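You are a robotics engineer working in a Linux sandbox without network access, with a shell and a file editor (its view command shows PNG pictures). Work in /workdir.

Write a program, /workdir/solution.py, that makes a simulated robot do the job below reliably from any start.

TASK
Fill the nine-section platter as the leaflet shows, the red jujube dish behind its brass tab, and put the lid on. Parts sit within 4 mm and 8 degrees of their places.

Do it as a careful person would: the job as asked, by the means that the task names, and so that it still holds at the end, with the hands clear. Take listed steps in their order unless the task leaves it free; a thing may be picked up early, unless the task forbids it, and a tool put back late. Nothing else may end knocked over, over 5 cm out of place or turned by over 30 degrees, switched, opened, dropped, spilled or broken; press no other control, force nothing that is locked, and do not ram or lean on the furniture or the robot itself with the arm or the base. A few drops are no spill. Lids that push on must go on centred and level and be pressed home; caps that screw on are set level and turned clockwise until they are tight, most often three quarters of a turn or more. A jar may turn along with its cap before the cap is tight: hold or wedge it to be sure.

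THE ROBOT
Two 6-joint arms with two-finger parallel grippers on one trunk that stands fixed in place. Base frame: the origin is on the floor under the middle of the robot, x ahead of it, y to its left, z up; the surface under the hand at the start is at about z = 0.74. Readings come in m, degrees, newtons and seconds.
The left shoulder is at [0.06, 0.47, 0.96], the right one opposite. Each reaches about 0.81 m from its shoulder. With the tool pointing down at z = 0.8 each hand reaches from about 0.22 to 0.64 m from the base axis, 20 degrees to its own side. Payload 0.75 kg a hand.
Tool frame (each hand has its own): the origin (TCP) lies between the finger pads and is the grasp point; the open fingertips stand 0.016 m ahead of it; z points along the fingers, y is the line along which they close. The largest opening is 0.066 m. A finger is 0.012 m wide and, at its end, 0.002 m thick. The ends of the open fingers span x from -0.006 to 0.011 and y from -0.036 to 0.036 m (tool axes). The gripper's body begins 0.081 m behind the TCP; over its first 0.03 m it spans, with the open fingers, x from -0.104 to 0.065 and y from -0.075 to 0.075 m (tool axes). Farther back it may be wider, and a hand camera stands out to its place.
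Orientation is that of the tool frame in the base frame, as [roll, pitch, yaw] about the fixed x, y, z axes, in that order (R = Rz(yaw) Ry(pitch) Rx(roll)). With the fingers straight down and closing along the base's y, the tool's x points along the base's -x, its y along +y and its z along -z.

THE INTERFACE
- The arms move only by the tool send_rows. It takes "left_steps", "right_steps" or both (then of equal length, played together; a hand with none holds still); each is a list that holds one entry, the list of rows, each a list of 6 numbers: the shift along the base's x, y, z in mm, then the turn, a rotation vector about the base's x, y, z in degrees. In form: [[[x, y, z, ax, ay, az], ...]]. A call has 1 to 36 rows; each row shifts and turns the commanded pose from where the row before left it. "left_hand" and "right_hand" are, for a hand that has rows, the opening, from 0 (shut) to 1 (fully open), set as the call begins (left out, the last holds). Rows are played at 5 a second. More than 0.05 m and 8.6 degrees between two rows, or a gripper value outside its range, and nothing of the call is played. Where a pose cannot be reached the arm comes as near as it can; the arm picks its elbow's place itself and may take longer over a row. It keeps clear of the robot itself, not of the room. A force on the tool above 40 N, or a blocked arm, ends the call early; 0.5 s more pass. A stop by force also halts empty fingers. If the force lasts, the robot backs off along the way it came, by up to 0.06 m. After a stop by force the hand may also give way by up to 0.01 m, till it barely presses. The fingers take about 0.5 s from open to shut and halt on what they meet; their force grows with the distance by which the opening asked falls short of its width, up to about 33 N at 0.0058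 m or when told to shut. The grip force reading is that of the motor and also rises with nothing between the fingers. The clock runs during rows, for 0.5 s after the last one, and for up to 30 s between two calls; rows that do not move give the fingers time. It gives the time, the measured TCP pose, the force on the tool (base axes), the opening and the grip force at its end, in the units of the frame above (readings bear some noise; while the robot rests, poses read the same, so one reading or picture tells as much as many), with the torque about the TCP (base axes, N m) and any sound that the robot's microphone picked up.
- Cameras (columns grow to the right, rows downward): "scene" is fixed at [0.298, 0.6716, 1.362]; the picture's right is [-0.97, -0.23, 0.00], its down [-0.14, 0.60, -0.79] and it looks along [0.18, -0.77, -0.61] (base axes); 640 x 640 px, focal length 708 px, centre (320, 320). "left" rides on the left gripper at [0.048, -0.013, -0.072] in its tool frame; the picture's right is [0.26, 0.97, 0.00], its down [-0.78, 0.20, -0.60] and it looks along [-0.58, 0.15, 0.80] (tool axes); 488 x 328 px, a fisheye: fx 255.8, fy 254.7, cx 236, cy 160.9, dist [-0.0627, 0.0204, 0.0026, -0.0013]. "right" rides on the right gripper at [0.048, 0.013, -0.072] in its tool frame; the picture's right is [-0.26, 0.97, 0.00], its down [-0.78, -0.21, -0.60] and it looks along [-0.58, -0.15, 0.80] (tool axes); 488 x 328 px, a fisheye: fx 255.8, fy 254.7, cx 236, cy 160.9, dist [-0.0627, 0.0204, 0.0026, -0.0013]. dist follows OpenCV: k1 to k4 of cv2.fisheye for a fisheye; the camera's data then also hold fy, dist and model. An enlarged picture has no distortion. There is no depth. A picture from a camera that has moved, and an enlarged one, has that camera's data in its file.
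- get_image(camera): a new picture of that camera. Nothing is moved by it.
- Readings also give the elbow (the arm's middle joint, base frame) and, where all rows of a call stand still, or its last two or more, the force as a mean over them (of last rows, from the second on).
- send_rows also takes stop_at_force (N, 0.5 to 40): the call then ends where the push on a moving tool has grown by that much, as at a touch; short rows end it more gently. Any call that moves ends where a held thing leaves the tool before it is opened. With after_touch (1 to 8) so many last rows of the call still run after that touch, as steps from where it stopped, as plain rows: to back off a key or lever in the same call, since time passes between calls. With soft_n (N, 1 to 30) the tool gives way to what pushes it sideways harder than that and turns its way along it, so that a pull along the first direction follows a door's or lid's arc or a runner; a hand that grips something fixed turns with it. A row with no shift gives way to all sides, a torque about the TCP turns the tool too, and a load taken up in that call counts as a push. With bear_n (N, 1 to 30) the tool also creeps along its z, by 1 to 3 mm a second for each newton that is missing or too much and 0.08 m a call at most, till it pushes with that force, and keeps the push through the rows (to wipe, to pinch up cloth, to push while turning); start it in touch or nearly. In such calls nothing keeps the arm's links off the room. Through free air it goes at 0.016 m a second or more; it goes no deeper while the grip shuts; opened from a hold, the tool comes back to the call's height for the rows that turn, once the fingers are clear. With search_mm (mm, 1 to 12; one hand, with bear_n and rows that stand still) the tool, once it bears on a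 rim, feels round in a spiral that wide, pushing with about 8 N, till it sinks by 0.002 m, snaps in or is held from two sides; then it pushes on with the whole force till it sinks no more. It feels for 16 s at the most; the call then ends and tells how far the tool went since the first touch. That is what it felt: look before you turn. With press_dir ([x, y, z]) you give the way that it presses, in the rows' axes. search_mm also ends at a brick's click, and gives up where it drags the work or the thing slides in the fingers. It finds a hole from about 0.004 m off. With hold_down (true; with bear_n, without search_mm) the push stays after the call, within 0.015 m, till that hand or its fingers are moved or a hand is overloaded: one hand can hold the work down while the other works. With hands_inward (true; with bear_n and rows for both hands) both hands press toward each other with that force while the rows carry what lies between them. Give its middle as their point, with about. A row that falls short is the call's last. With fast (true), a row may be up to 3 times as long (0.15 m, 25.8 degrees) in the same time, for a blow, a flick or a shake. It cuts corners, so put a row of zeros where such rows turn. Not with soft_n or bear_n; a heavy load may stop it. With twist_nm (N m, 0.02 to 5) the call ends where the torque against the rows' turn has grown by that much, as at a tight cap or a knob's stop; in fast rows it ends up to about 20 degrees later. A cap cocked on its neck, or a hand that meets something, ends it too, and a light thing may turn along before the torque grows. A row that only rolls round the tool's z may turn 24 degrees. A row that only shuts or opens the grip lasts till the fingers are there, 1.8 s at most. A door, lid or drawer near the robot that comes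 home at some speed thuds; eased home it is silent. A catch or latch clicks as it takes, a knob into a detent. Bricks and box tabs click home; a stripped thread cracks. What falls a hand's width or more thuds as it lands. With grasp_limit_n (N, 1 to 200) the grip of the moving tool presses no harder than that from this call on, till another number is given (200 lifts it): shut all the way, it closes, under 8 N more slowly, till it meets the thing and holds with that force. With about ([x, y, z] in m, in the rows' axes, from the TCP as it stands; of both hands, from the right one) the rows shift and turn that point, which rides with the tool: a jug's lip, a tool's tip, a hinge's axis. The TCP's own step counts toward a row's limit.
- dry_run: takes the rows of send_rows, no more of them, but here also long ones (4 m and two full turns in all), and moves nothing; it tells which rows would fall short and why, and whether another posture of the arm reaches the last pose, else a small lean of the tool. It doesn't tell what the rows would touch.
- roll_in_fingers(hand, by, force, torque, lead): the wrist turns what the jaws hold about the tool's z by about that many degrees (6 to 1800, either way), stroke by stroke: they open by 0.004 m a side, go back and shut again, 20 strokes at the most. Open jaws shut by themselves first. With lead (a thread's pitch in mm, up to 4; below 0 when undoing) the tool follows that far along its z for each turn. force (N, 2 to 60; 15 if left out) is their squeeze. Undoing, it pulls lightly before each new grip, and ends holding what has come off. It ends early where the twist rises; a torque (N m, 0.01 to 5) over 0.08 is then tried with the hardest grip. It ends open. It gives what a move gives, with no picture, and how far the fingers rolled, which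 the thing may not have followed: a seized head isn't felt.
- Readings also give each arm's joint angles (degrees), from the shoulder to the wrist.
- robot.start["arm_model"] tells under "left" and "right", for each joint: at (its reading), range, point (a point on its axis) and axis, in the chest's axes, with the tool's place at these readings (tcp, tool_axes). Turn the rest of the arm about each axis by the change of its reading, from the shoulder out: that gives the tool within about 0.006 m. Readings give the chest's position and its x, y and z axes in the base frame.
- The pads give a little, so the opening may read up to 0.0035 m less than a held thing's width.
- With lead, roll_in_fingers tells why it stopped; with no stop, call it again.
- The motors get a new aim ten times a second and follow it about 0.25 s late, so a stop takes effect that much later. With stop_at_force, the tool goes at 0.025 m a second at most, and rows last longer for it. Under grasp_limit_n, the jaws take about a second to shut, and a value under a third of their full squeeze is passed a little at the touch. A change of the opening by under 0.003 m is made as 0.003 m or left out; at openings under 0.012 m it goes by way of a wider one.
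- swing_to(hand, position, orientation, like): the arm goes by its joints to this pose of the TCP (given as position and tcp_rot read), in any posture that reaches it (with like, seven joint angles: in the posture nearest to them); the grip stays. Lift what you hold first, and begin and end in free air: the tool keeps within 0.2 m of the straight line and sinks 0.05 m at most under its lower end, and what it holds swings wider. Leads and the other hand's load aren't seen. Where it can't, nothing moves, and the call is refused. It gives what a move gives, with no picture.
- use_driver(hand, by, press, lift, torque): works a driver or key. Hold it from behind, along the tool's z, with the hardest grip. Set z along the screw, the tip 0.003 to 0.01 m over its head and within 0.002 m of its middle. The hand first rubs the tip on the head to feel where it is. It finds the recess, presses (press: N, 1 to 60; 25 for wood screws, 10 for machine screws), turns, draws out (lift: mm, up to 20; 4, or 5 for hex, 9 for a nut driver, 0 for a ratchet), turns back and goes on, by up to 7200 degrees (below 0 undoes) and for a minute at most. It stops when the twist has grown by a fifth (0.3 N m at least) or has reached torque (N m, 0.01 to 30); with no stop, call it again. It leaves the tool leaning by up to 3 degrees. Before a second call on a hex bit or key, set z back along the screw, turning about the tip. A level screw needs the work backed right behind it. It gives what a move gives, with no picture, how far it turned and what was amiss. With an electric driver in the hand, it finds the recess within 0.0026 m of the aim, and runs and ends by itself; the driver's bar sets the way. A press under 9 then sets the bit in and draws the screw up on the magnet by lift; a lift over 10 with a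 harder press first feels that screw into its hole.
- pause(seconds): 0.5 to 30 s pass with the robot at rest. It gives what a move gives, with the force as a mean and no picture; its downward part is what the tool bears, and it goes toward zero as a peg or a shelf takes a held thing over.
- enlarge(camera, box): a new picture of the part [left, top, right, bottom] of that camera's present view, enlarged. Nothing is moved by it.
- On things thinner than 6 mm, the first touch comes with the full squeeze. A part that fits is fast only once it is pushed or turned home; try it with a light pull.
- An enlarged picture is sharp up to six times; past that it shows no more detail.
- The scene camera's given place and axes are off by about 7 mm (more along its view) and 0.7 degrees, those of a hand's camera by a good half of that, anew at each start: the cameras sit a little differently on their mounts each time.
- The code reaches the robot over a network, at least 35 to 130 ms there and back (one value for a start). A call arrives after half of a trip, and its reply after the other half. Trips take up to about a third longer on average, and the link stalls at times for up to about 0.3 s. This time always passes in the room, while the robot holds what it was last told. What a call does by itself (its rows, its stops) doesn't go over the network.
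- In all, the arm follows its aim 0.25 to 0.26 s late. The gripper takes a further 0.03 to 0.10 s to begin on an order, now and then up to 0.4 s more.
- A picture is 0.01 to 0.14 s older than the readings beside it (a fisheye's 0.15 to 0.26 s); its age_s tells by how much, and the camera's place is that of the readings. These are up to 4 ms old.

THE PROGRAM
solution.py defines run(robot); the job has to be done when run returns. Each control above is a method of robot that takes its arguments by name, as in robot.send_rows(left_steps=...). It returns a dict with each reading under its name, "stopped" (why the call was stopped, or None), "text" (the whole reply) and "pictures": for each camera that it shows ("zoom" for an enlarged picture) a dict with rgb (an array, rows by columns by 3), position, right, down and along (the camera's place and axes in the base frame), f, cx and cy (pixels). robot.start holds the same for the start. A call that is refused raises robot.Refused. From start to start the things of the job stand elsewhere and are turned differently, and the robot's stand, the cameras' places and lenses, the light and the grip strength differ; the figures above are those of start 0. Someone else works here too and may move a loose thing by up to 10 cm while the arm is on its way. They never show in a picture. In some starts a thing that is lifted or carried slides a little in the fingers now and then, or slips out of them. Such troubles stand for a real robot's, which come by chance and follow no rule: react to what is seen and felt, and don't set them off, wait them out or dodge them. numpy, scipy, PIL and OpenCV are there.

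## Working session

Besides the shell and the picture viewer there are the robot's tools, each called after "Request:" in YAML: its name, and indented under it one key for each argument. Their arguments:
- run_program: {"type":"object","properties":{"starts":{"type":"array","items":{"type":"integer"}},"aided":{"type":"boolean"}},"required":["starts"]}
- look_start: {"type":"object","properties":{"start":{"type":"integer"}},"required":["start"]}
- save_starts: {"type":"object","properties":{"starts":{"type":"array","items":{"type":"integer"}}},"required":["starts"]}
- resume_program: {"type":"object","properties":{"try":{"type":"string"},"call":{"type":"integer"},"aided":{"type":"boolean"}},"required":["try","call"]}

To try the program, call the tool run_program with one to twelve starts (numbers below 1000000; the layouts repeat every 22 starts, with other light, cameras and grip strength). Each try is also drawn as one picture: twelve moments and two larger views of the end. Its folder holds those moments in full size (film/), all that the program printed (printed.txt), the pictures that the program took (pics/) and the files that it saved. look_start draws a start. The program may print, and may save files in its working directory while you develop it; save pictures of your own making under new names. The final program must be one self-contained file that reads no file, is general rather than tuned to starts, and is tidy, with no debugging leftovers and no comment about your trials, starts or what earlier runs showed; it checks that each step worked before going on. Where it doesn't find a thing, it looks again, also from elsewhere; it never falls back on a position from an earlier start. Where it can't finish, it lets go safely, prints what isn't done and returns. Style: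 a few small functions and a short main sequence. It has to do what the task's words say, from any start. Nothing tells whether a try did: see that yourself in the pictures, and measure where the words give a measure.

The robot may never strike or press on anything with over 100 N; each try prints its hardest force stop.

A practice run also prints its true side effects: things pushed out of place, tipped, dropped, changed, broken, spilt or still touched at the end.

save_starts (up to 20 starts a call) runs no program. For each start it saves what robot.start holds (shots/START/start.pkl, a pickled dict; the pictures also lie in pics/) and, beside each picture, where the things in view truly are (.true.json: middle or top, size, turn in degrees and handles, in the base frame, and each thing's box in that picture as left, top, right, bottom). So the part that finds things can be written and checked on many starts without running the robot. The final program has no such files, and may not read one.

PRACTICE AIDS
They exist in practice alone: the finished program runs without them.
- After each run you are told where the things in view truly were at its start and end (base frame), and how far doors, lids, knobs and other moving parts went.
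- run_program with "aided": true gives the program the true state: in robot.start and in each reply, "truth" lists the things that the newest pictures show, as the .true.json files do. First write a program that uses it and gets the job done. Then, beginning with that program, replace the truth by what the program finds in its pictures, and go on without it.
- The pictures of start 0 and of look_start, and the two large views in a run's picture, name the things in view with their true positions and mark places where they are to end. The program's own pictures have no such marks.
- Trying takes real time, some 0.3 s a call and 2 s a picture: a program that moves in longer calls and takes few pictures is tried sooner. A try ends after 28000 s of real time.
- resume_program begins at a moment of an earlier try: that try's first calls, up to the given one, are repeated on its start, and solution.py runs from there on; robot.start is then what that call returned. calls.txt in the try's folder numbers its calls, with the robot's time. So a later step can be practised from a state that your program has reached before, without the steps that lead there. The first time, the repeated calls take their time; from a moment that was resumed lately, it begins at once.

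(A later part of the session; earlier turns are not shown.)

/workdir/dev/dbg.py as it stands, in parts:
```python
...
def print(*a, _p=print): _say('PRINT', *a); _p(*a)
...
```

```bash
cd /workdir/dev; python summ.py 024 3; grep -n "PLAN pumpkin" ../runs/024_start128/log.txt; awk '/PLAN pumpkin/{f=1} f' ../runs/024_start128/log.txt | cut -c1-230 | head -90
```

```text
024_start126 calls 336 reseat 1 F21 truth 10 ok
024_start127 calls 313 reseat 0 F18 truth 10 ok
024_start128 calls 236 reseat 0 F16 truth 10 BAD {'jujube': [298.0, -2.0, 0.0], 'pine nut': [241.0, -2.0, 0.0], 'pumpkin s': [213.0, -9.0, 0.0], 'black bea': [361.0, -2.0, 0.0], 'ginkgo': [158.0, -2.0, 0.0], 'sweet pot': [353.0, -2.0, 0.0], 'chestnut': [335.0, -2.0, 0.0], 'rice swee': [319.0, -2.0, 0.0], 'platter l': [407.0, -22.0, 0.0]}
    [80 p23] STOPPED stopped in row 7 (right hand): the held thing left the tool; the commanded pos
    [85 p23] PRINT Trying again: the right arm stopped: stopped in row 7 (right hand): the held thi
    [97 p26] PRINT Trying again: the pumpkin seed is not where it should be.
024_start129 calls 742 reseat 18 F34 truth 10 BAD {'black bea': [465.0, -2.0, 0.0], 'ginkgo': [283.0, -2.0, 0.0], 'sweet pot': [265.0, -9.0, 0.0], 'chestnut': [9.0, 7.0, 11.0], 'rice swee': [464.0, -2.0, 0.0], 'platter l': [458.0, -22.0, 0.0]}
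    [65 p19] PRINT Trying again: the pumpkin seed is not where it should be.
    [189 p59] PRINT Trying again: the left hand cannot seat the chestnut.
    [344 p100] PRINT Trying again: the right hand cannot seat the sweet potato.
024_start130 calls 439 reseat 0 F19 truth 10 ok
    [228 p79] STOPPED stopped in row 7 (right hand): the held thing left the tool; the commanded po
    [233 p79] PRINT Trying again: the right arm stopped: stopped in row 7 (right hand): the held th
    [271 p93] PRINT Trying again: the black bean is nowhere to be seen.
024_start131 calls 402 reseat 1 F21 truth 10 ok
    [49 p15] STOPPED stopped in row 19 (right hand): the held thing left the tool; the commanded po
    [54 p15] PRINT Trying again: the right arm stopped: stopped in row 19 (right hand): the held th
    [174 p56] STOPPED stopped in row 7 (left hand): the held thing left the tool; the commanded pos
024_start132 calls 348 reseat 0 F22 truth 10 ok
    [77 p23] STOPPED stopped in row 7 (right hand): the held thing left the tool; the commanded pos
    [82 p23] PRINT Trying again: the right arm stopped: stopped in row 7 (right hand): the held thi
024_start133 calls 321 reseat 0 F21 truth 10 ok
    [132 p46] STOPPED stopped in row 6 (left hand): the held thing left the tool; the commanded pos
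    [137 p46] PRINT Trying again: the left arm stopped: stopped in row 6 (left hand): the held thin
    [214 p73] STOPPED stopped in row 7 (left hand): the held thing left the tool; the commanded pos
024_start134 calls 308 reseat 0 F23 truth 10 ok
024_start135 calls 361 reseat 1 F26 truth 10 ok
024_start136 calls 345 reseat 0 F22 truth 10 ok
    [299 p96] PRINT Trying again: the lid is not where it should be.
024_start137 calls 343 reseat 0 F29 truth 10 ok
    [64 p19] PRINT Trying again: the pumpkin seed is not where it should be.
75:[55 p17] PLAN pumpkin seed left at [432.1 264.6 747.2] turn 90 lean 0 spot [285. 120.] tilt0
92:[70 p21] PLAN pumpkin seed right at [284.5 120.2 740.2] turn -90 lean 17 seat tilt0
115:[88 p24] PLAN pumpkin seed right at [302.7 120.  728. ] turn -90 lean 17 seat tilt11
[55 p17] PLAN pumpkin seed left at [432.1 264.6 747.2] turn 90 lean 0 spot [285. 120.] tilt0
[56 p17]   move right miss [ 0.6 -0.8  9.2  0.6 -0.2 -0.3] F [2.  1.2 1.8] w66.0
[57 p17]   move left miss [-3.2  0.6 -5.2  0.8  1.5 -0.4] F [ 0.7 -0.1  0.9] w66.0
[58 p18] look left plat:1.00/87 juju:1.00/14 ches:1.00/26 gink:1.00/25 pump:1.00/47 EX:1.00/47+1,t0 | plat err[-3.2 -0.6 -0. ]0 pump err[-1.3  1.1 -0.3]-0
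[59 p18]   move left miss [-1.6  0.4 -0.7 -0.2  0.1 -0.2] F [ 1.1 -0.4  1.6] w66.0
[60 p18]   move left miss [-1.   0.3 -1.   0.4  0.3 -0.1] F [-3.   2.6 -0.4] w66.0
[61 p19] look left plat:0.98/83 juju:1.00/18 ches:1.00/23 gink:1.00/29 pump:0.99/59 EX:0.99/59+0,t0 | plat err[-3.1 -0.3  0. ]0 pump err[-1.2  0.9 -0.4]-0
[62 p19]   move left miss [ 0.2 -1.1  1.5 -0.4 -0.1  0.2] F [1.3 0.8 2.5] w66.0
[63 p19]   hand 0 w58.1 32.9
[64 p19]   move left miss [-0.8  1.  -1.4  0.3  0.4  0. ] F [-0.6  0.5 -3. ] w58.1
[65 p20] look left plat:0.99/73 juju:1.00/16 ches:1.00/25 gink:1.00/26 EX:0.99/56+1,t1 | plat err[-3.  -0.4  0. ]0 pump err[-0.4  0.9 -0.2]-0 TILT1
[65 p20] PICKED pumpkin seed grip [0.9 0.7 1.4 0.5 0.1 0.3]
[66 p20]   move left miss [-0.4  0.2  1.3 -1.1 -0.4 -0.2] F [ 0.9 -0.2  1. ] w58.1
[67 p20]   move left miss [-0.1 -0.3  1.9 -0.1 -0.  -0.1] F [-2.9  5.4  7.8] w58.1
[68 p20]   hand 1 w66.0 0.0
[69 p20]   move left miss [ 1.2 -0.9 -1.7  0.6  0.1  0.1] F [-0.7  0.9 -2.3] w66.0
[70 p21] look left plat:0.95/117 pump:0.98/58 EX:0.98/58+0,t0 | plat err[-2.6 -1.1  0. ]0 pump err[-2.5  1.2  0.2]-0
[70 p21] PLAN pumpkin seed right at [284.5 120.2 740.2] turn -90 lean 17 seat tilt0
[71 p21]   move left miss [ 2.3  1.1  5.3 -0.2 -1.4  0.6] F [ 2.5 -1.2  0.5] w66.0
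[72 p21]   move right miss [ -4.9  -1.  -19.7  -1.1   0.2  -0.1] F [1.  1.6 1.7] w66.0
[73 p22] look right gink:1.00/6 pump:0.90/38 EX:0.88/38+0,t0 | pump err[-2.6  0.9  0.1]0
[74 p22]   move right miss [-1.7 -0.1  1.7 -0.1  0.3  0.2] F [0.1 1.1 1.6] w66.0
[75 p22]   move right miss [-0.9  0.2 -0.6  0.1  0.2  0.1] F [0.4 1.6 1.2] w66.0
[76 p23] look right pump:0.96/47 EX:0.96/47+0,t0 | pump err[-2.7  0.8  0. ]0
[77 p23]   move right miss [ 1.7 -1.  -1.2 -0.2 -0.4  0.1] F [0.9 1.1 1.5] w66.0
[78 p23]   move right miss [ 1.   0.6  1.2 -0.1 -0.1  0.1] F [0.4 0.7 0.8] w66.0
[79 p23]   hand 0 w58.1 33.0
[80 p23] STOPPED stopped in row 7 (right hand): the held thing left the tool; the commanded pose is now the measured one
[81 p23]   hand 0 w0.0 25.7
[82 p23]   hand 1 w65.7 0.1
[83 p23]   move right miss [-0.7  1.6 -3.7 -0.5  0.5  0.2] F [-0.7 -0.7 -1.4] w65.7
[84 p23]   hand 1 w66.0 0.1
[85 p23]   move left miss [-0.2  0.1 -0.1  0.   0.1  0. ] F [ 1.4 -0.7 -0.6] w66.0
[85 p23] PRINT Trying again: the right arm stopped: stopped in row 7 (right hand): the held thing left the tool; the commanded pose is now the measured one.
[86 p23]   move right miss [-7.2  0.7  9.9 -0.5 -1.4  0.5] F [1.8 0.9 0.2] w65.7
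[87 p23]   move left miss [  0.2  -3.3 -11.7   0.5  -1.   -0.4] F [-2.   3.7 -0.9] w66.0
[88 p24] look left plat:0.99/98 gink:1.00/12 | plat err[-2.9 -0.9  0. ]0
[88 p24] discover !pump:0.92/15 missing 1
[88 p24] recover pump:1.00/12 missing 0
[88 p24] SURVEY pump[302.7 120.  728. ] [-0.3 -0.3  0.1  0.6  1.1  0.2] [-1.2  0.2 -0.2  3.   0.3 -3.8]
[88 p24] PLAN pumpkin seed right at [302.7 120.  728. ] turn -90 lean 17 seat tilt11
[89 p24]   move left miss [ 2.2 -1.3  7.  -0.9  0.2  0.5] F [ 4.7 -0.4 -0.1] w66.0
[90 p24]   move right miss [  9.4 -10.8 -25.5  -0.8   0.6   0.2] F [1.1 2.4 0.6] w65.7
[91 p24]   move right miss [ 1.7  0.6 -1.1 -0.3  0.5  0.1] F [ 0.3 -0.7 -2.4] w65.7
[92 p25] look right gink:1.00/16 !pump:0.01/-30 EX!:0.01/-32+2,t11 |
[93 p26] look right gink:1.00/16 !pump:0.00/-30 EX!:0.00/-30+0,t11 |
[94 p26]   hand 1 w65.7 0.0
[95 p26]   move right miss [ 0.2  3.   1.4  0.  -0.1 -0.1] F [-0.8 -0.5 -1.6] w65.7
[96 p26]   hand 1 w66.0 0.0
[97 p26]   move left miss [-1.3  0.3 -0.4 -0.  -0.  -0. ] F [ 3.  -0.7  1.7] w66.0
[97 p26] PRINT Trying again: the pumpkin seed is not where it should be.
[98 p26]   move right miss [-7.9  3.3 11.1 -0.  -1.2 -0.3] F [ 2.1  1.4 -0.2] w65.7
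[99 p26]   move left miss [ 1.   0.1 -6.   0.2 -0.9 -0.5] F [-1.6  3.2 -0.8] w66.0
[100 p27] look left plat:0.99/108 gink:1.00/12 | plat err[-3.1 -1.1  0. ]0
[100 p27] discover missing 1
[100 p27] recover missing 1
[101 p27]   move left miss [-0.  -1.   4.  -0.4 -0.2 -0.2] F [ 1.5 -2.8  0.5] w66.0
[102 p28] look left plat:1.00/85 gink:1.00/13 | plat err[-3.  -1.3  0. ]0
[102 p28] discover missing 1
[102 p28] recover missing 1
[103 p28]   move left miss [-5.7  0.2 -4.3 -0.2  0.9  0. ] F [-3.1  2.8 -1.6] w66.0
[104 p29] look left rice:0.93/9 juju:0.97/12 ches:1.00/11 gink:1.00/23 blac:1.00/11 |
[104 p29] discover missing 1
[104 p29] recover missing 1
[105 p29]   move left miss [ 2.3 -0.5 -8.8  0.7 -0.1  0.5] F [-3.6  5.4 -1.5] w66.0
[106 p30] look left rice:0.97/9 juju:0.95/13 ches:0.95/15 gink:1.00/30 |
[106 p30] discover missing 1
[106 p30] recover missing 1
[107 p30]   move left miss [-1.  -3.7 11.7 -0.9  0.3  0.2] F [ 3.4 -1.  -0.5] w66.0
[108 p30]   move right miss [ 11.1  -0.5 -13.   -3.3  -0.2   0.5] F [-1.4 -2.1  0.1] w65.7
[109 p31] look right plat:0.97/106 !gink:0.00/-inf | plat err[-3.2 -1.1 -0.1]0
[109 p31] discover missing 1
[109 p31] recover missing 1
[110 p31]   move right miss [ 3.1  4.8 -3.6  0.  -0.4  0.2] F [-3.6 -5.8 -1.7] w65.7
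[111 p32] look right plat:0.98/61 juju:0.98/17 pine:1.00/17 gink:1.00/7 | plat err[-3.3 -1.  -0.1]0
[111 p32] discover missing 1
[111 p32] recover missing 1
[112 p32]   move right miss [-13.5   4.7   3.3   2.1  -2.2  -1.6] F [ 3.   1.1 -0.2] w65.7
[113 p32]   move left miss [  2.    2.4 -13.9   0.5   0.1  -0.7] F [-4.5  2.3 -0.6] w66.0
[114 p33] look left rice:0.96/16 juju:1.00/10 ches:0.97/19 blac:1.00/16 |
[114 p33] discover missing 1
[114 p33] recover missing 1
[115 p33]   move left miss [ 3.6 -1.3 10.2 -0.4 -0.9 -0.3] F [ 3.5 -1.   2.5] w66.0
[116 p34] look left juju:1.00/14 ches:1.00/16 |
[116 p34] discover missing 1
[116 p34] recover missing 1
[117 p34]   move left miss [-2.3  3.3 -8.6  0.2  1.   0.1] F [-3.8  0.9 -1.4] w66.0
[118 p35] look left rice:0.93/10 ches:1.00/10 blac:1.00/21 |
[118 p35] discover missing 1
[118 p35] recover missing 1
```

```bash
cd /workdir/dev; cat pv.py show.py lab.py slips.py
```

```text
import sys,glob,cv2,numpy as np
sys.path.insert(0,'/workdir/dev')
import common
from PIL import Image
def files(run): return sorted(glob.glob(f'/workdir/runs/{run}/pics/*_zoom.png'))
if __name__=='__main__':
    F=files(sys.argv[1]); print(len(F)); n=int(sys.argv[3]) if len(sys.argv)>3 else 3; s=float(sys.argv[4]) if len(sys.argv)>4 else 1
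    ids=[]
    for x in sys.argv[2].split(','):
        if ':' in x: a,b=x.split(':'); ids+=list(range(int(a),int(b)))
        else: ids.append(int(x))
    ims=[]
    for i in ids:
        im=cv2.resize(np.array(Image.open(F[i]).convert('RGB')),None,fx=s,fy=s,interpolation=cv2.INTER_AREA if s<1 else cv2.INTER_CUBIC); cv2.putText(im,str(i%len(F)),(5,20),0,.6,(255,255,0),2); ims.append(im)
    common.save('a.png',common.grid(ims,n))
import sys,pickle
sys.path.insert(0,'/workdir/dev')
from core import *
import common
def shape_of(n): return {'platter':PLATTER,'lid':LID,'rice sweet':RICE}.get(n,WEDGE)
def show(run,ids,n=3,scale=1.0,marks=True):
    start,calls,shots=pickle.load(open(f'/workdir/runs/{run}/log.pkl','rb')); P=[c[2]['pictures']['zoom'] for c in calls if c[0]=='enlarge']; sh={s[0]:s for s in shots}; ims=[]
    for i in ids:
        v=View(P[i]); im=cv2.resize((255*(P[i]['rgb']/255.)**0.7).astype(np.uint8),None,fx=scale,fy=scale,interpolation=cv2.INTER_CUBIC)
        if i in sh and marks:
            if len(sh[i])>3: PLATTER.edges,PLATTER.solids=sh[i][3:]
            v.camera=sh[i][1]; B=[(shape_of(t[0]),t[1]) for t in sh[i][2]]
            for nm,T,ok in sh[i][2]:
                X,d=v.pieces(carried(T,shape_of(nm).edges),B,8); k=v.local(X)[:,2]>5
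                for a,b in zip(v.pixels(X[k]-d[k]*.2),v.pixels(X[k]+d[k]*.2)):
                    cv2.line(im,tuple((((a+.5)*scale-.5)*16).astype(int).tolist()),tuple((((b+.5)*scale-.5)*16).astype(int).tolist()),(0,255,255) if ok else (255,0,255),1,cv2.LINE_AA,4)
        cv2.putText(im,str(i),(5,int(480*scale)),0,.6,(255,255,0),2); ims.append(im)
    common.save('a.png',common.grid(ims,n))
if __name__=='__main__': show(sys.argv[1],[int(x) for x in sys.argv[2].split(',')],int(sys.argv[3]) if len(sys.argv)>3 else 3,float(sys.argv[4]) if len(sys.argv)>4 else 1.0,len(sys.argv)<6)
import pickle,glob,json,time,functools
from core import *
import common
from pv import files
cv2.setNumThreads(1)
np.set_printoptions(precision=2,suppress=True,linewidth=200)
class Run:
    """a logged try: views, poses and truth for each picture"""
    def __init__(s,run):
        s.start,s.C,sh=pickle.load(open(f'/workdir/runs/{run}/log.pkl','rb')); s.sh={x[0]:x for x in sh}; s.Refused=KeyError
        s.sc=Scene(s); s.P=[]; last=s.start
        for k,kw,o in s.C:
            if k=='enlarge': s.P.append((kw['camera'],last,o))
            else: last=o
        s.view(0); s.view(1)
    def enlarge(s,**k): return s.cur
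    def view(s,i):
        side,last,s.cur=s.P[i]; s.arm=arm=next(a for a in s.sc.arms if a.side==side); arm.read(last); v=arm.picture()
        if i in s.sh: v.camera=s.sh[i][1].copy()
        return v
    def bodies(s,i,but=None):
        x=s.sh[i]; return [({'platter':Shape(x[3],x[4],1,TABLE),'lid':LID,'rice sweet':RICE}.get(t[0],WEDGE),t[1]) for t in x[2] if t[0]!=but]
    def truth(s,i): return {t['name'].replace(' dish',''):t for t in s.P[i][2].get('truth',[])}
    def foreign(s,png,side=None):
        p=common.loadpic(png); arm=s.sc.arms[int(p['position'][1]>0) if side is None else side]; s.cur={'pictures':{'zoom':p}}
        told=frame(Rotation.from_matrix(np.c_[p['right'],p['down'],p['along']]).as_matrix(),1000*p['position'])
        arm.joints=arm.inverse(told@inv(arm.mount)); arm.opening=66; v=arm.picture(); v.camera=arm.camera(); return v
def yaw_of(T): return np.degrees(np.arctan2(T[1,0],T[0,0]))
def scene_at(R,i):
    """a Scene as it stood after picture i"""
    v=R.view(i); sc=R.sc; arm=R.arm; x=R.sh[i]
    arm.offsets=np.zeros(6); arm.drift=np.zeros(6); arm.drift=difference(x[1]@inv(arm.lens),arm.tool())
    sc.platter.shape=PLATTER if len(x[3])==len(PLATTER.edges) else Shape(x[3],x[4],1,TABLE)
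    if not hasattr(R,'all'): R.all=list(sc.things)
    P={t[0]:t[1] for t in x[2]}; sc.things=[t for t in R.all if t.name in P]; sc.covariance[:]=0
    for t in sc.things: sc.put(t,P[t.name].copy(),spread(2,1,.3,1)); t.colours=[]
    sc.doubt(sc.index[arm],np.r_[np.radians([.2]*6),spread(1.5,2,.5,.3)]); v.camera=arm.camera()
    return sc,arm,v
import sys,glob,pickle,numpy as np
np.set_printoptions(precision=0,suppress=True,linewidth=200)
for r in sys.argv[1:]:
  for d in sorted(glob.glob(f'/workdir/runs/{r}_start*')):
    s,C,sh=pickle.load(open(d+'/log.pkl','rb')); L=open(d+'/log.txt').read().split('\n')
    for i,(k,kw,o) in enumerate(C):
        if o.get('stopped') and 'left the tool' in o['stopped']:
            side='left' if 'left_steps' in kw else 'right'
            name=[l for l in L if 'PLAN' in l and int(l[1:].split()[0])<=i][-1]; nm=' '.join(name.split(' '+side)[0].split()[3:]); nm='platter lid' if nm=='lid' else nm+' dish'
            T=lambda cs:next(((t['centre'],t['yaw'],t['tilt']) for c in cs if c[0]=='enlarge' for t in c[2].get('truth',[]) if t['name']==nm),None)
            b=T(C[i::-1]); a=T(C[i:]); p=next(c[2] for c in C[i-1::-1] if c[0]=='send_rows')
            f=lambda t:t and f"{1000*np.array(t[0])} y{t[1]} t{t[2]}"
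            print(d[-11:],i,nm[:5],name.split('turn')[1],'row',o['stopped'].split()[3],'hand moved',1000*(np.array(o[side+'_position'])-p[side+'_position']),f(b),'->',f(a),[l for l in o['text'].split('\n') if 'thud' in l])
```

```bash
cd /workdir/dev; python pv.py 024_start128 23,24,25,27,28,31 3 0.9; python slips.py 024 022 021 020 016 015
```

```text
83
24_start128 79 pumpk  -90 lean 17 seat tilt0 row 7 hand moved [-1.  1. 26.] [287. 119. 760.] y-90.0 t0 -> [294. 119. 760.] y-90.0 t0 []
24_start130 227 black  -90 lean -17 seat tilt0 row 7 hand moved [-0. -2. 22.] [287.  87. 760.] y120.0 t0 -> [286.  85. 760.] y119.0 t0 []
24_start131 48 persi  90 lean 0 seat tilt0 row 19 hand moved [-16. 110.  53.] [ 431. -271.  792.] y-86.0 t0 -> [ 500. -178.  760.] y-95.0 t0 []
24_start131 173 chest  -90 lean 0 seat tilt0 row 7 hand moved [ 0. -1. 27.] [525. 220. 767.] y-94.0 t0 -> [525. 221. 767.] y-94.0 t0 []
24_start132 76 pumpk  90 lean -17 seat tilt0 row 7 hand moved [ 0.  0. 23.] [290. 117. 760.] y-89.0 t0 -> [295. 118. 760.] y-83.0 t0 []
24_start133 131 chest  90 lean 0 seat tilt0 row 6 hand moved [ 0. -1. 24.] [525. 270. 767.] y-94.0 t0 -> [525. 270. 767.] y-95.0 t0 []
24_start133 213 black  -90 lean -10 spot [315. 210.] tilt0 row 7 hand moved [ 3. -1. 30.] [619. 270. 767.] y-94.0 t0 -> [630. 271. 767.] y-96.0 t0 []
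22_start117 171 chest  90 lean 0 seat tilt0 row 7 hand moved [ 2.  0. 27.] [525. 270. 767.] y-94.0 t0 -> [526. 270. 767.] y-94.0 t0 []
22_start124 163 sweet  180 lean 35 spot [ 285. -270.] tilt0 row 5 hand moved [-3. -0. 20.] [ 673. -174.  767.] y-86.0 t0 -> [ 669. -174.  767.] y-85.0 t0 []
22_start124 188 sweet  180 lean 35 spot [ 285. -270.] tilt0 row 6 hand moved [-32.  -6.   8.] [ 669. -173.  790.] y-85.0 t0 -> [ 640. -182.  767.] y-75.0 t0 []
20_start105 56 persi  90 lean 0 seat tilt0 row 9 hand moved [-17.  46.  57.] [ 463. -193.  791.] y-83.0 t0 -> [ 447. -173.  769.] y-60.0 t6 []
20_start109 221 ginkg  90 lean 10 spot [235.  60.] tilt0 row 6 hand moved [-28.  -6.  63.] [520. 105. 791.] y-87.0 t0 -> [528. 105. 767.] y-87.0 t0 []
20_start109 251 ginkg  -90 lean 17 seat tilt0 row 7 hand moved [ 0. -1. 26.] [315. 122. 760.] y-150.0 t0 -> [318. 114. 760.] y-146.0 t0 []
20_start109 288 black  180 lean 17 spot [285.  90.] tilt0 row 7 hand moved [-0. -0. 26.] [619. 220. 767.] y-94.0 t0 -> [610. 221. 767.] y-98.0 t0 []
016_start20 93 pumpk  90 lean 0 seat tilt0 row 22 hand moved [  90. -143.   70.] [239.  59. 783.] y179.0 t0 -> [342. -54. 779.] y92.0 t0 []
015_start13 74 pumpk  -90 lean 0 spot [285. 120.] tilt0 row 6 hand moved [-18. -22.  61.] [428. 270. 790.] y-88.0 t1 -> [428. 269. 767.] y-85.0 t0 []
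015_start13 127 pine   90 lean 0 seat tilt0 row 7 hand moved [-0. -1. 24.] [ 499. -233.  767.] y-94.0 t0 -> [ 504. -236.  767.] y-87.0 t0 []
015_start13 144 pine   90 lean 0 seat tilt0 row 6 hand moved [-18.  16.  62.] [ 504. -236.  791.] y-87.0 t0 -> [ 535. -236.  767.] y-87.0 t0 []
015_start14 168 sweet  180 lean 35 spot [ 285. -270.] tilt0 row 10 hand moved [-90. -17.  17.] [ 666. -173.  779.] y-86.0 t1 -> [ 611. -190.  768.] y-71.0 t4 []
/015_start7 51 persi  90 lean 0 seat tilt0 row 5 hand moved [-4.  4. 48.] [ 413. -236.  790.] y-85.0 t0 -> [ 416. -236.  767.] y-85.0 t0 []
/015_start7 129 pumpk  90 lean 0 seat tilt0 row 7 hand moved [ 10. -13.  68.] [235.  91. 783.] y179.0 t0 -> [234.  57. 760.] y-174.0 t0 []
/015_start7 372 platt  -0 lean 0 seat tilt0 row 7 hand moved [ 1.  1. 24.] [ 552. -425.  779.] y-89.0 t0 -> [ 552. -424.  779.] y-89.0 t0 []
```

View /workdir/dev/a.png

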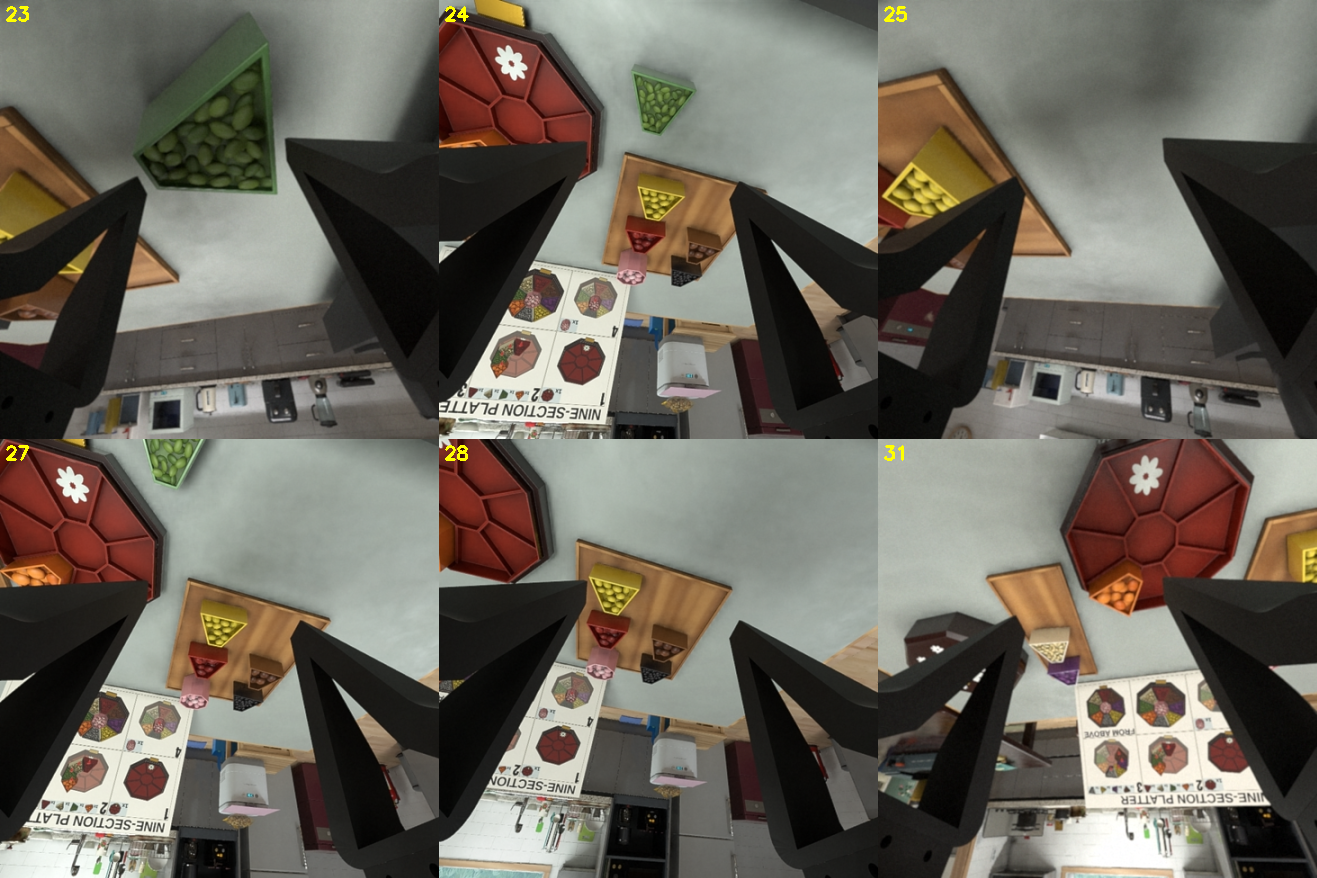

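```bash
cd /workdir/dev; awk '/PLAN chestnut/{f=1} f' ../runs/024_start129/log.txt | cut -c1-200 | head -130
```

```text
[143 p46] PLAN chestnut left at [575.7 305.1 748.2] turn -90 lean 0 seat tilt0
[144 p46]   move left miss [ 2.   0.5 -2.8 -0.1 -1.8  0.2] F [ 0.5 -0.4  0.5] w65.9
[145 p47] look left rice:1.00/23 blac:0.98/21 ches:0.83/29 EX:0.83/29+1,t0 | ches err[-8.1 -6.2 -0.4]-113
[146 p47]   move left miss [-1.2  0.5 -1.6  0.2 -0.  -0.3] F [-6.6  1.4  1.2] w65.9
[147 p47]   move left miss [-0.9  0.4 -1.2 -0.1  0.1  0. ] F [-5.7  1.8  0.5] w65.9
[148 p48] look left rice:0.99/28 blac:0.96/23 ches:0.80/33 EX:0.80/33+1,t0 | ches err[-7.7 -6.  -0.5]-112
[149 p48]   move left miss [ 1.  -0.4  0.7 -0.2 -0.2 -0.1] F [-0.2  0.   1.4] w65.9
[150 p48]   hand 0 w52.7 31.4
[151 p48]   move left miss [-1.   0.9 -2.5  0.3  0.2  0.1] F [-0.2  0.2 -3.1] w52.5
[152 p49] look left rice:1.00/20 blac:0.95/15 EX:0.84/35-1,t1 | ches err[-8.3 -4.9  0.9]-112
[152 p49] PICKED chestnut grip [ 4.2 -4.4 -0.5 -0.5 -0.1 11.8]
[153 p49]   move left miss [ 0.7 -3.2  3.6  1.3  0.4  0.1] F [ 0.9 -0.2 -0.2] w52.3
[154 p49]   move left miss [-0.6 -0.2 -0.3  0.   0.6  0.2] F [ 2.6 -5.2 -1.7] w52.3
[155 p50] look left plat:0.96/89 gink:0.98/15 EX:0.87/45+0,t1 | plat err[-0.7 -0.6 -0. ]0 ches err[ 0.4 -9.9 -1.9]-112
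[156 p50]   move left miss [-0.5  1.2  1.4 -0.2 -0.1 -0.1] F [ 1.  -1.5  0.1] w52.3
[157 p50]   move left miss [-0.9  2.  -1.1  0.3  0.3 -0.2] F [-2.   4.4 -0.1] w52.3
[158 p50]   move left miss [ 1.  -0.7  0.2  0.1 -0.1 -0.1] F [-1.5  3.3 -0.9] w52.3
[159 p51] look left plat:0.97/90 gink:0.98/16 EX:0.88/47+0,t0 | plat err[-0.6 -0.5 -0. ]0 ches err[ 0.7 -9.  -2.6]-112 TILT1
[160 p51]   move left miss [ 0.1 -0.2  0.9  0.  -0.2 -0.3] F [0.1 0.3 0.4] w52.3
[161 p52] look left plat:0.97/87 gink:0.98/17 EX:0.84/44+1,t1 | plat err[-0.6 -0.4  0. ]0 ches err[-0.  -8.8 -3.4]-112 TILT1
[162 p52]   move left miss [ 1.2 -1.2  8.5 -0.7 -0.3  0.2] F [-3.   3.4 14.4] w52.1
[163 p53] look left plat:0.98/84 gink:0.98/18 EX:0.89/45+2,t1 | plat err[-0.5 -0.3  0. ]0 ches err[ 0.2 -9.  -4. ]-113 TILT2
[163 p53]   seated False [-1.   2.2  6.3  1.   0.3  0.2]
[164 p53]   move left miss [-0.2  1.1 -4.7  0.3  0.2  0.1] F [ 0.1 -0.5 -3.7] w51.9
[165 p53]   move left miss [-0.6  1.4 -3.7  0.5  0.3  0.1] F [-0.3  1.7 -2.9] w51.9
[166 p53]   move left miss [ 0.3 -0.8 -0.3 -0.2 -0.1 -0.2] F [ 1.3 -1.3 -1.9] w51.9
[167 p54] look left plat:0.96/85 gink:0.98/17 EX:0.86/41+5,t1 | plat err[-0.5 -0.4  0.1]0 ches err[-0.4 -8.2 -4.7]-112 TILT2
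[168 p54]   move left miss [ 0.5 -1.3  6.7 -0.5 -0.2 -0. ] F [-1.7  2.4 15. ] w51.7
[169 p55] look left plat:0.98/82 gink:0.98/18 EX:0.85/41+5,t1 | plat err[-0.4 -0.4  0.1]0 ches err[ 0.2 -8.6 -3. ]-112 TILT2
[169 p55]   seated False [-1.1  2.6  6.3  0.3  0.4 -0.5]
[170 p55]   move left miss [-1.2  0.3 -4.6  0.3  0.3 -0.1] F [ 2.3 -2.6 -2.2] w51.7
[171 p55]   move left miss [-0.4  0.2 -2.5  0.2  0.1  0.1] F [ 1.1 -2.4 -2.1] w51.7
[172 p56] look left plat:0.96/86 gink:0.96/16 EX:0.84/44+1,t1 | plat err[-0.5 -0.3  0.1]0 ches err[ 0.2 -8.8 -3.4]-112 TILT2
[173 p56]   move left miss [ 1.5 -2.4  8.9 -0.5 -0.3  0. ] F [-2.8  4.2 14. ] w51.4
[174 p57] look left plat:0.99/84 gink:0.96/16 EX:0.82/46+2,t1 | plat err[-0.3 -0.4  0.1]0 ches err[ 1.1 -9.2 -1.6]-112 TILT2
[174 p57]   seated False [-1.9  3.2  7.6  0.5  0.4  0.1]
[175 p57]   move left miss [-0.1 -0.4 -4.9  0.2  0.2  0.1] F [ 0.2 -1.4 -2.5] w51.4
[176 p57]   move left miss [-0.5  0.5 -2.   0.3  0.2  0.2] F [ 1.  -3.8 -1.8] w51.4
[177 p58] look left plat:0.97/85 gink:1.00/15 EX:0.84/41+3,t1 | plat err[-0.3 -0.3  0.1]0 ches err[ 0.9 -9.5 -2.2]-112 TILT2
[178 p58]   move left miss [ 0.8 -1.6  9.2 -0.7 -0.4  0.1] F [-3.2  5.1 20.3] w51.4
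[179 p59] look left plat:0.99/87 gink:0.98/16 EX:0.85/46+1,t1 | plat err[-0.2 -0.4  0.1]0 ches err[-0.2 -9.7 -3. ]-112 TILT3
[179 p59]   seated False [-0.5  1.7  6.3  0.5  0.6 -0. ]
[180 p59]   hand 1 w65.9 0.1
[181 p59]   move right miss [-0.2 -0.8  0.5 -0.2 -0.2  0.1] F [ 2.8 -0.2  0. ] w65.9
[182 p59]   hand 0 w51.2 27.3
[183 p59]   move left miss [ 0.9  2.7 -9.8 -0.  -1.1 -0.1] F [ 2.2 -0.6  0.7] w49.1
[184 p59]   move left miss [-2.5 -1.3 -4.2  0.   0.3 -0. ] F [-5.4  2.1  0.1] w49.1
[185 p59]   move left miss [ 0.  -0.7  2.3 -0.  -0.1  0.1] F [-3.4  1.5  3.5] w49.1
[186 p59]   hand 1 w65.9 0.0
[187 p59]   move left miss [ 1.6 -0.3  3.9  0.  -0.4 -0.1] F [-2.1  1.6 -1.9] w65.9
[188 p59]   hand 1 w65.9 0.1
[189 p59]   move left miss [-1.2  0.6 -0.2  0.1 -0.1 -0.1] F [ 0.7  0.7 -1.7] w65.9
[189 p59] PRINT Trying again: the left hand cannot seat the chestnut.
[189 p59] PLAN chestnut left at [577.4 306.3 746.8] turn -90 lean 17 seat tilt0
[190 p59]   move left miss [ 4.9 -1.1  3.1 -0.3 -0.3  0.5] F [ 0.6 -1.   2.1] w65.9
[191 p60] look left rice:1.00/18 blac:1.00/19 ches:0.80/33 EX:0.80/34+1,t0 | ches err[-6.3 -5.1 -0.9]-112
[192 p60]   move left miss [-1.   0.1  0.1 -0.3 -0.2 -0.2] F [ 1.1 -0.7  1.6] w65.9
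[193 p61] look left rice:0.98/21 blac:0.97/13 ches:0.79/37 EX:0.79/39+0,t0 | ches err[-6.7 -5.3  0.4]-112
[194 p61]   move left miss [ 0.1 -3.2  4.4 -0.3 -0.1  0. ] F [-5.7  0.   6.6] w65.9
[195 p61]   move left miss [ 1.6 -3.4  4.1 -0.3 -0.4 -0. ] F [-2.1 -2.2  9.8] w65.9
[196 p61]   move left miss [ 2.3 -4.   4.1 -0.5 -0.9  0.1] F [-0.4 -3.6 13.6] w65.9
[197 p61]   move left miss [ 2.2 -2.6  4.  -0.6 -0.7  0.6] F [ 0.8 -4.5 15.9] w65.9
[198 p61]   move left miss [ 1.2  1.1  4.3 -0.2 -0.1  0.6] F [-1.8 -1.7 19.4] w65.9
[199 p61]   move left miss [ 1.9  0.7  4.6  0.1 -0.4  0.2] F [-0.7 -1.7 17.4] w65.9
[200 p61]   hand 0 w61.9 31.3
[201 p61]   move left miss [ -6.5   5.2 -17.5   1.3   1.9  -0.9] F [ 2.4 -0.2 -2.3] w52.1
[202 p62] look left rice:1.00/19 blac:0.97/11 EX:0.84/33+3,t3 | ches err[-7.9 -2.8 -0.2]-113 TILT4
[202 p62] PICKED chestnut grip [ 3.  -4.3  5.7 -0.4  0.3 13.3]
[203 p62]   move left miss [ 0.3  3.2 -6.7  2.9  1.4  0. ] F [-0.6  0.2  0.3] w51.9
[204 p62]   move left miss [-0.   0.5  2.  -0.1  0.1 -0.2] F [ 2.4 -4.2 -1.8] w51.9
[205 p63] look left plat:0.89/68 gink:1.00/8 EX:0.82/40+3,t0 | plat err[ 0.  -0.4  0.1]0 ches err[ 1.7 -9.5 -1.5]-113 TILT2
[206 p63]   move left miss [-0.8  0.8  1.7 -0.1 -0.2 -0.1] F [ 0.5 -1.   0.1] w51.9
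[207 p63]   move left miss [-1.3  1.6 -1.8  0.1  0.3 -0. ] F [-2.1  5.2 -1.1] w51.9
[208 p63]   move left miss [-0.2  0.1 -0.5  0.1  0.2  0. ] F [-2.4  4.5 -0.9] w51.9
[209 p64] look left plat:0.88/71 gink:1.00/9 EX:0.84/35+5,t0 | plat err[ 0.  -0.4  0.1]0 ches err[ 0.8 -7.3 -4.4]-113 TILT2
[210 p64]   move left miss [ 0.6  0.7 -0.7  0.2  0.1  0.2] F [-1.9  4.8 -0.9] w51.7
[211 p65] look left plat:0.86/69 gink:1.00/8 EX:0.83/36+2,t0 | plat err[ 0.1 -0.4  0.1]0 ches err[ 1.1 -7.  -4.3]-113 TILT2
[212 p65]   move left miss [ 0.5 -2.   2.4 -0.3 -0.   0.2] F [ 1.3 -0.3 -0.2] w51.7
[213 p65]   move left miss [-0.2 -0.3 -0.4 -0.2  0.  -0.1] F [ 0.7 -1.5 -0.4] w51.7
[214 p66] look left plat:0.94/81 gink:1.00/11 EX:0.87/34+3,t0 | plat err[ 0.1 -0.3  0.2]-0 ches err[ 0.9 -6.6 -4.2]-114 TILT2
[215 p66]   move left miss [ 1.2 -1.2  8.1 -0.6 -0.4 -0.5] F [-2.4  1.3 11. ] w51.7
[216 p67] look left plat:0.92/84 gink:1.00/11 EX:0.86/36+3,t1 | plat err[ 0.2 -0.4  0.2]-0 ches err[ 1.1 -5.9 -5.5]-114 TILT1
[216 p67]   seated False [-1.1  1.   5.8  0.4  0.4 -0.5]
[217 p67]   move left miss [-0.5  0.9 -3.2  0.5  0.3  0.3] F [-0.1  0.7 -2.8] w51.7
[218 p67]   move left miss [ 1.  -0.4 -1.7 -0.1 -0.1 -0. ] F [ 2.3 -3.9 -2.2] w51.4
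[219 p67]   move left miss [-0.2  1.  -0.8 -0.2 -0.   0. ] F [ 2.1 -4.5 -2.1] w51.4
[220 p68] look left plat:0.91/80 gink:1.00/9 EX:0.82/35+2,t0 | plat err[ 0.2 -0.4  0.2]-0 ches err[ 1.2 -6.1 -4.8]-113 TILT2
[221 p68]   move left miss [ 0.9 -0.3  7.9 -0.5 -0.4  0.3] F [-2.8  2.6 11.2] w51.4
[222 p69] look left plat:0.92/85 gink:1.00/9 EX:0.84/35+2,t1 | plat err[ 0.3 -0.4  0.2]0 ches err[ 1.6 -4.6 -5.8]-114 TILT1
[222 p69]   seated True [-0.6 -0.3  4.4  0.4  0.3  0.1]
[223 p69]   hand 1 w65.9 0.1
[224 p69]   move left miss [-0.8  0.9 -3.6  0.3  0.2 -0.1] F [ 0.5  1.1 -1.2] w65.9
[225 p70] look left plat:0.92/85 gink:1.00/13 ches:0.84/37 EX:0.85/37+2,t0 | plat err[0.1 0.1 0.2]0 ches err[ 1.8 -6.  -5.8]-113
[225 p70] PLACED chestnut [-0.6  1.5  4.4  0.1 -0.5  1.1]
[225 p70]   seated True [-0.6  1.5  4.4  0.1 -0.5  1.1]
[225 p70] PLAN sweet potato right at [ 657.3 -170.   746.6] turn -0 lean -24 spot [ 315. -300.] tilt0
[226 p70]   move left miss [ 1.6 -0.2  3.8 -0.4 -2.2  0.5] F [ 2.7 -0.8  0. ] w65.9
[227 p70]   move right miss [ -8.9   5.3 -22.1  -1.9   2.2  -0.3] F [ 0.4  0.4 -0.1] w65.9
[228 p70]   move right miss [-0.   0.1  1.6  0.2 -0.2  0.1] F [ 5.5  3.5 -1.5] w65.9
[229 p71] look right swee:1.00/36 EX:1.00/36+0,t0 | swee err[ 0.4 -0.8 -0.2]0
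[230 p71]   move right miss [-0.1  0.   0.6  0.2  0.4  0. ] F [ 1.4 -0.2  1.9] w65.9
[231 p72] look right swee:1.00/52 EX:1.00/52+0,t0 | swee err[ 0.6 -1.  -0. ]1
[232 p72]   move right miss [-1.6 -1.2  0.7  0.   0.1 -0.2] F [1.3 0.7 1.6] w65.9
[233 p72]   move right miss [-1.3 -0.9 -2.  -0.1  0.1  0.1] F [-5.4 -3.2  1.8] w65.9
[234 p72]   move right miss [ 0.2 -0.4 -0.5 -0.1  0.1  0.2] F [-5.4 -3.4  1.1] w65.9
[235 p72]   hand 0 w60.7 32.2
[236 p72]   move right miss [ 0.2  0.4 -3.   0.   0.  -0. ] F [ 0.1  0.3 -2.3] w60.7
[237 p73] look right EX:0.98/54-0,t0 | swee err[-0.6 -2.1 -2.3]0
[237 p73] PICKED sweet potato grip [-1.3 -0.4  2.6  0.1 -0.2  0.3]
[238 p73]   move right miss [-0.6 -1.   2.8  2.  -2.3 -0.4] F [ 0.2 -0.6 -0.9] w60.7
[239 p73]   move right miss [ 1.1 -1.5  1.1 -0.2 -0.2 -0.2] F [-3.1 -0.6  0.3] w60.7
[240 p73]   hand 1 w65.9 0.1
[241 p73]   move right miss [1.2 1.3 0.4 0.1 0.1 0. ] F [ 0.2 -0.4 -2.5] w65.9
[242 p74] look right swee:1.00/45 EX:1.00/45-0,t0 | swee err[-0.8  0.5 -0.3]-0
[242 p74] PLAN sweet potato right at [ 317.2 -302.5  739.7] turn -90 lean 24 seat tilt0
[243 p74]   move right miss [ 1.5  2.4  2.5 -1.  -1.   0.5] F [-0.2  1.   2.3] w65.9
[244 p75] look right swee:1.00/44 EX:1.00/44+0,t0 | swee err[-1.3 -0.2 -0.4]-0
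[245 p75]   move right miss [-0.9 -0.9 -0.2 -0.4 -0.2 -0.2] F [0.2 0.9 1.3] w65.9
[246 p76] look right swee:0.98/53 EX:0.98/54-0,t0 | swee err[-1.4 -0.5 -0.4]-0
[247 p76]   move right miss [-0.5 -1.  -0.7  0.1 -0.3 -0.2] F [-0.3 -0.2  1.5] w65.9
[248 p76]   hand 0 w58.2 31.9
[249 p76]   move right miss [ 0.4  1.2 -0.   0.1  0.2 -0.2] F [-0.2  0.1 -3.1] w58.2
[250 p77] look right EX:0.98/46-0,t1 | swee err[-1.3 -0.4 -0.2]-0
[250 p77] PICKED sweet potato grip [ 0.8 -0.3 -1.2  0.1 -0.4 -0.3]
[251 p77]   move right miss [  2.3  -3.4 -14.1  -0.    0.2   0.6] F [-0.2  0.2 -0.3] w58.2
[252 p77]   move right miss [-0.4 -1.4 -3.8 -0.5  0.4  0.5] F [-3.  -5.9 -1.6] w58.2
[253 p77]   move right miss [ 0.9  1.3  5.8  0.4 -0.  -0.2] F [-0.3  0.3 -2.5] w58.2
[254 p77]   move right miss [ 0.7  1.3  3.5  0.3 -0.2  0. ] F [1.2 4.3 0.1] w58.2
[255 p77]   move right miss [-1.2  0.5 -0.3  0.2  0.3 -0.1] F [0.5 0.6 0.4] w58.2
[256 p78] look right plat:0.81/72 EX:0.91/39+18,t3 | plat err[ 0.7 -0.7  0.2]-0 swee err[ 1.3 -0.5 -0.4]-0 TILT3
```

```bash
cd /workdir/dev; python - <<'E'
import pickle,numpy as np
s,C,sh=pickle.load(open('/workdir/runs/024_start129/log.pkl','rb')); last=None;p=-1
for i,(k,kw,o) in enumerate(C):
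    if k=='enlarge':
        p+=1
        t={x['name']:x for x in o.get('truth',[])}.get('eight-sided platter')
        if t:
            c=(round(t['centre'][0]*1000),round(t['centre'][1]*1000),t['yaw'])
            if last is None or max(abs(np.subtract(c,last)))>2: print(i,p,c); last=c
E
grep -n "PLAN\|PRINT\|SURVEY" ../runs/024_start129/log.txt | cut -c1-170 | tail -32; head -30 ../runs/024_start129/log.txt | cut -c1-250
```

```text
1 0 (560, 10, -90.0)
34 9 (353, 5, -91.0)
272 82 (350, 5, -89.0)
290 86 (346, 5, -86.0)
300 89 (343, 4, -84.0)
311 92 (340, 3, -81.0)
315 94 (337, 3, -79.0)
329 98 (334, 2, -77.0)
346 101 (331, 1, -75.0)
374 109 (328, 1, -72.0)
384 112 (323, 1, -70.0)
394 115 (320, 1, -68.0)
408 119 (317, 1, -65.0)
418 122 (313, -1, -63.0)
429 124 (309, 0, -60.0)
474 135 (305, -3, -57.0)
485 138 (302, -6, -54.0)
491 140 (299, -8, -51.0)
503 143 (297, -11, -48.0)
545 152 (294, -13, -45.0)
549 154 (291, -15, -42.0)
596 163 (288, -17, -39.0)
607 166 (285, -20, -37.0)
619 170 (283, -23, -34.0)
639 175 (279, -26, -31.0)
660 179 (277, -28, -28.0)
34:[21 p7] SURVEY plat[566.2   9.2 740. ] lid[ 566.1 -379.4  740. ] rice[683.1 208.3 746.1] swee[ 657.  -171.1  745.1] pers[ 466.8 -174.6  746.9] pine[ 561.2 -172.5  747.
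50:[35 p9] PLAN persimmon right at [ 467.5 -175.2  746.9] turn 90 lean 0 seat tilt0
77:[57 p17] PLAN pumpkin seed left at [489.4 308.6 746.7] turn -90 lean -17 seat tilt0
86:[65 p19] PRINT Trying again: the pumpkin seed is not where it should be.
90:[67 p20] SURVEY pump[489.7 277.3 747.4] [-0.9  0.1 -0.5  2.2  1.1  0.5] [ 1.  -0.4  0.1 -3.6  0.1 -2. ]
91:[67 p20] PLAN pumpkin seed left at [489.7 277.3 747.4] turn -90 lean -17 seat tilt0
121:[93 p29] PLAN pine nut right at [ 562.7 -171.7  746.9] turn 90 lean -10 seat tilt0
152:[119 p38] PLAN jujube left at [589.7 201.8 746.7] turn -90 lean -10 seat tilt0
181:[143 p46] PLAN chestnut left at [575.7 305.1 748.2] turn -90 lean 0 seat tilt0
233:[189 p59] PRINT Trying again: the left hand cannot seat the chestnut.
234:[189 p59] PLAN chestnut left at [577.4 306.3 746.8] turn -90 lean 17 seat tilt0
276:[225 p70] PLAN sweet potato right at [ 657.3 -170.   746.6] turn -0 lean -24 spot [ 315. -300.] tilt0
295:[242 p74] PLAN sweet potato right at [ 317.2 -302.5  739.7] turn -90 lean 24 seat tilt0
403:[344 p100] PRINT Trying again: the right hand cannot seat the sweet potato.
404:[344 p100] PLAN sweet potato right at [ 316.4 -303.6  739.9] turn 90 lean -10 seat tilt0
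510:[445 p126] PRINT Trying again: the right hand cannot seat the sweet potato.
511:[445 p126] PLAN sweet potato right at [ 317.8 -301.9  740.4] turn -90 lean 10 seat tilt0
590:[521 p145] PRINT Trying again: the right hand does not get there.
591:[521 p145] PLAN sweet potato right at [ 317.7 -302.3  745.6] turn 90 lean 0 seat tilt0
637:[566 p155] PRINT Trying again: the right hand does not get there.
638:[566 p155] PLAN sweet potato right at [ 319.4 -300.7  742.9] turn -90 lean -10 seat tilt0
738:[659 p178] PRINT Trying again: the right hand does not get there.
739:[659 p178] PLAN sweet potato right at [ 320.8 -300.4  743.2] turn 90 lean 0 spot [ 315. -240.] tilt0
754:[672 p182] PLAN sweet potato right at [ 315.9 -240.1  740.6] turn 90 lean 0 spot [ 315. -240.] tilt0
770:[686 p186] PLAN sweet potato right at [ 316.3 -240.5  740.2] turn 90 lean 0 spot [ 315. -240.] tilt0
786:[700 p190] PLAN sweet potato right at [ 315.1 -240.4  740.2] turn 90 lean 0 spot [ 315. -240.] tilt0
801:[713 p194] PLAN sweet potato right at [ 316.5 -239.9  740.3] turn 90 lean 0 spot [ 315. -240.] tilt0
816:[726 p198] PLAN sweet potato right at [ 317.5 -238.9  740.2] turn 90 lean 0 spot [ 315. -240.] tilt0
832:[740 p202] PRINT Given up: too many tries. Not in place: lid, rice sweet, sweet potato, ginkgo, black bean.
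835:[742 p202] PRINT calls 742 pics 203 cpu 286
[1 p-1]   move right miss [-3.6 -2.   1.2  0.   1.3 -0.2] F [0.7 0.7 1.9] w65.9
[3 p0]   move left miss [-0.6  2.2  0.8  0.  -0.2 -0.3] F [-2.4  1.3  0.4] w65.9
[5 p1]   move left miss [-0.4 -3.3  2.6  0.5  0.5 -0. ] F [ 0.4 -0.8 -1.7] w65.9
[6 p1]   move right miss [  0.8   2.1 -11.8  -0.7  -0.8  -0.2] F [-3.4 -5.1 -1.2] w65.9
[7 p2] look right  |
[7 p2] discover plat:0.98/92 missing 10
[7 p2] discover missing 10
[7 p2] discover missing 10
[7 p2] discover juju:1.00/10 pine:1.00/17 pump:1.00/10 !pers:0.70/5 !pers:0.73/5 missing 7
[8 p2]   move right miss [ 0.6  3.2 10.5  1.1 -0.4 -0.4] F [ 2.3  1.3 -0.2] w65.9
[9 p2]   move left miss [  5.9   4.5 -16.6   1.9   0.8   0. ] F [-4.   6.4 -0.2] w65.9
[10 p3] look left plat:0.98/105 pine:1.00/13 | plat err[-3.  -2.1  0. ]-0
[10 p3] discover missing 7
[10 p3] discover rice:1.00/9 missing 6
[10 p3] discover juju:1.00/19 pump:0.96/15 missing 4
[11 p3]   move left miss [-1.3 -3.1  6.9 -1.3 -1.7  0.5] F [ 2.2 -1.5 -0.2] w65.9
[12 p3]   move right miss [  0.6  -0.3 -16.4  -1.1   0.1   0.5] F [-5.1 -4.4 -0.9] w65.9
[13 p4] look right plat:0.97/91 swee:1.00/13 pine:1.00/24 | plat err[-2.3 -1.2  0. ]-0
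[13 p4] discover missing 4
[13 p4] discover !juju:0.79/7 missing 4
[14 p4]   move right miss [ 2.7  3.3 10.2  0.1 -0.8 -0.3] F [1.9 4.6 0.5] w65.9
[15 p5] look right pers:1.00/10 |
[15 p5] discover missing 4
[15 p5] discover missing 4
[16 p5]   move right miss [-1.9  0.4  2.7  1.6 -0.4 -0.5] F [ 2.   1.8 -0.4] w65.9
[17 p5]   move left miss [ 2.4  1.4 -7.3  1.2  0.2 -0.1] F [-2.5  2.4 -0.8] w65.9
[18 p6] look left plat:0.99/68 gink:1.00/17 pump:0.98/13 | plat err[-2. -1.  0.]-0
[18 p6] discover !lid:0.57/3 missing 4
[18 p6] discover juju:1.00/11 blac:1.00/8 ches:0.93/9 missing 1
[19 p6]   move left miss [-1.6 -1.9  5.2 -1.2 -0.9  0.1] F [ 3.1 -1.4  0.7] w65.9
```

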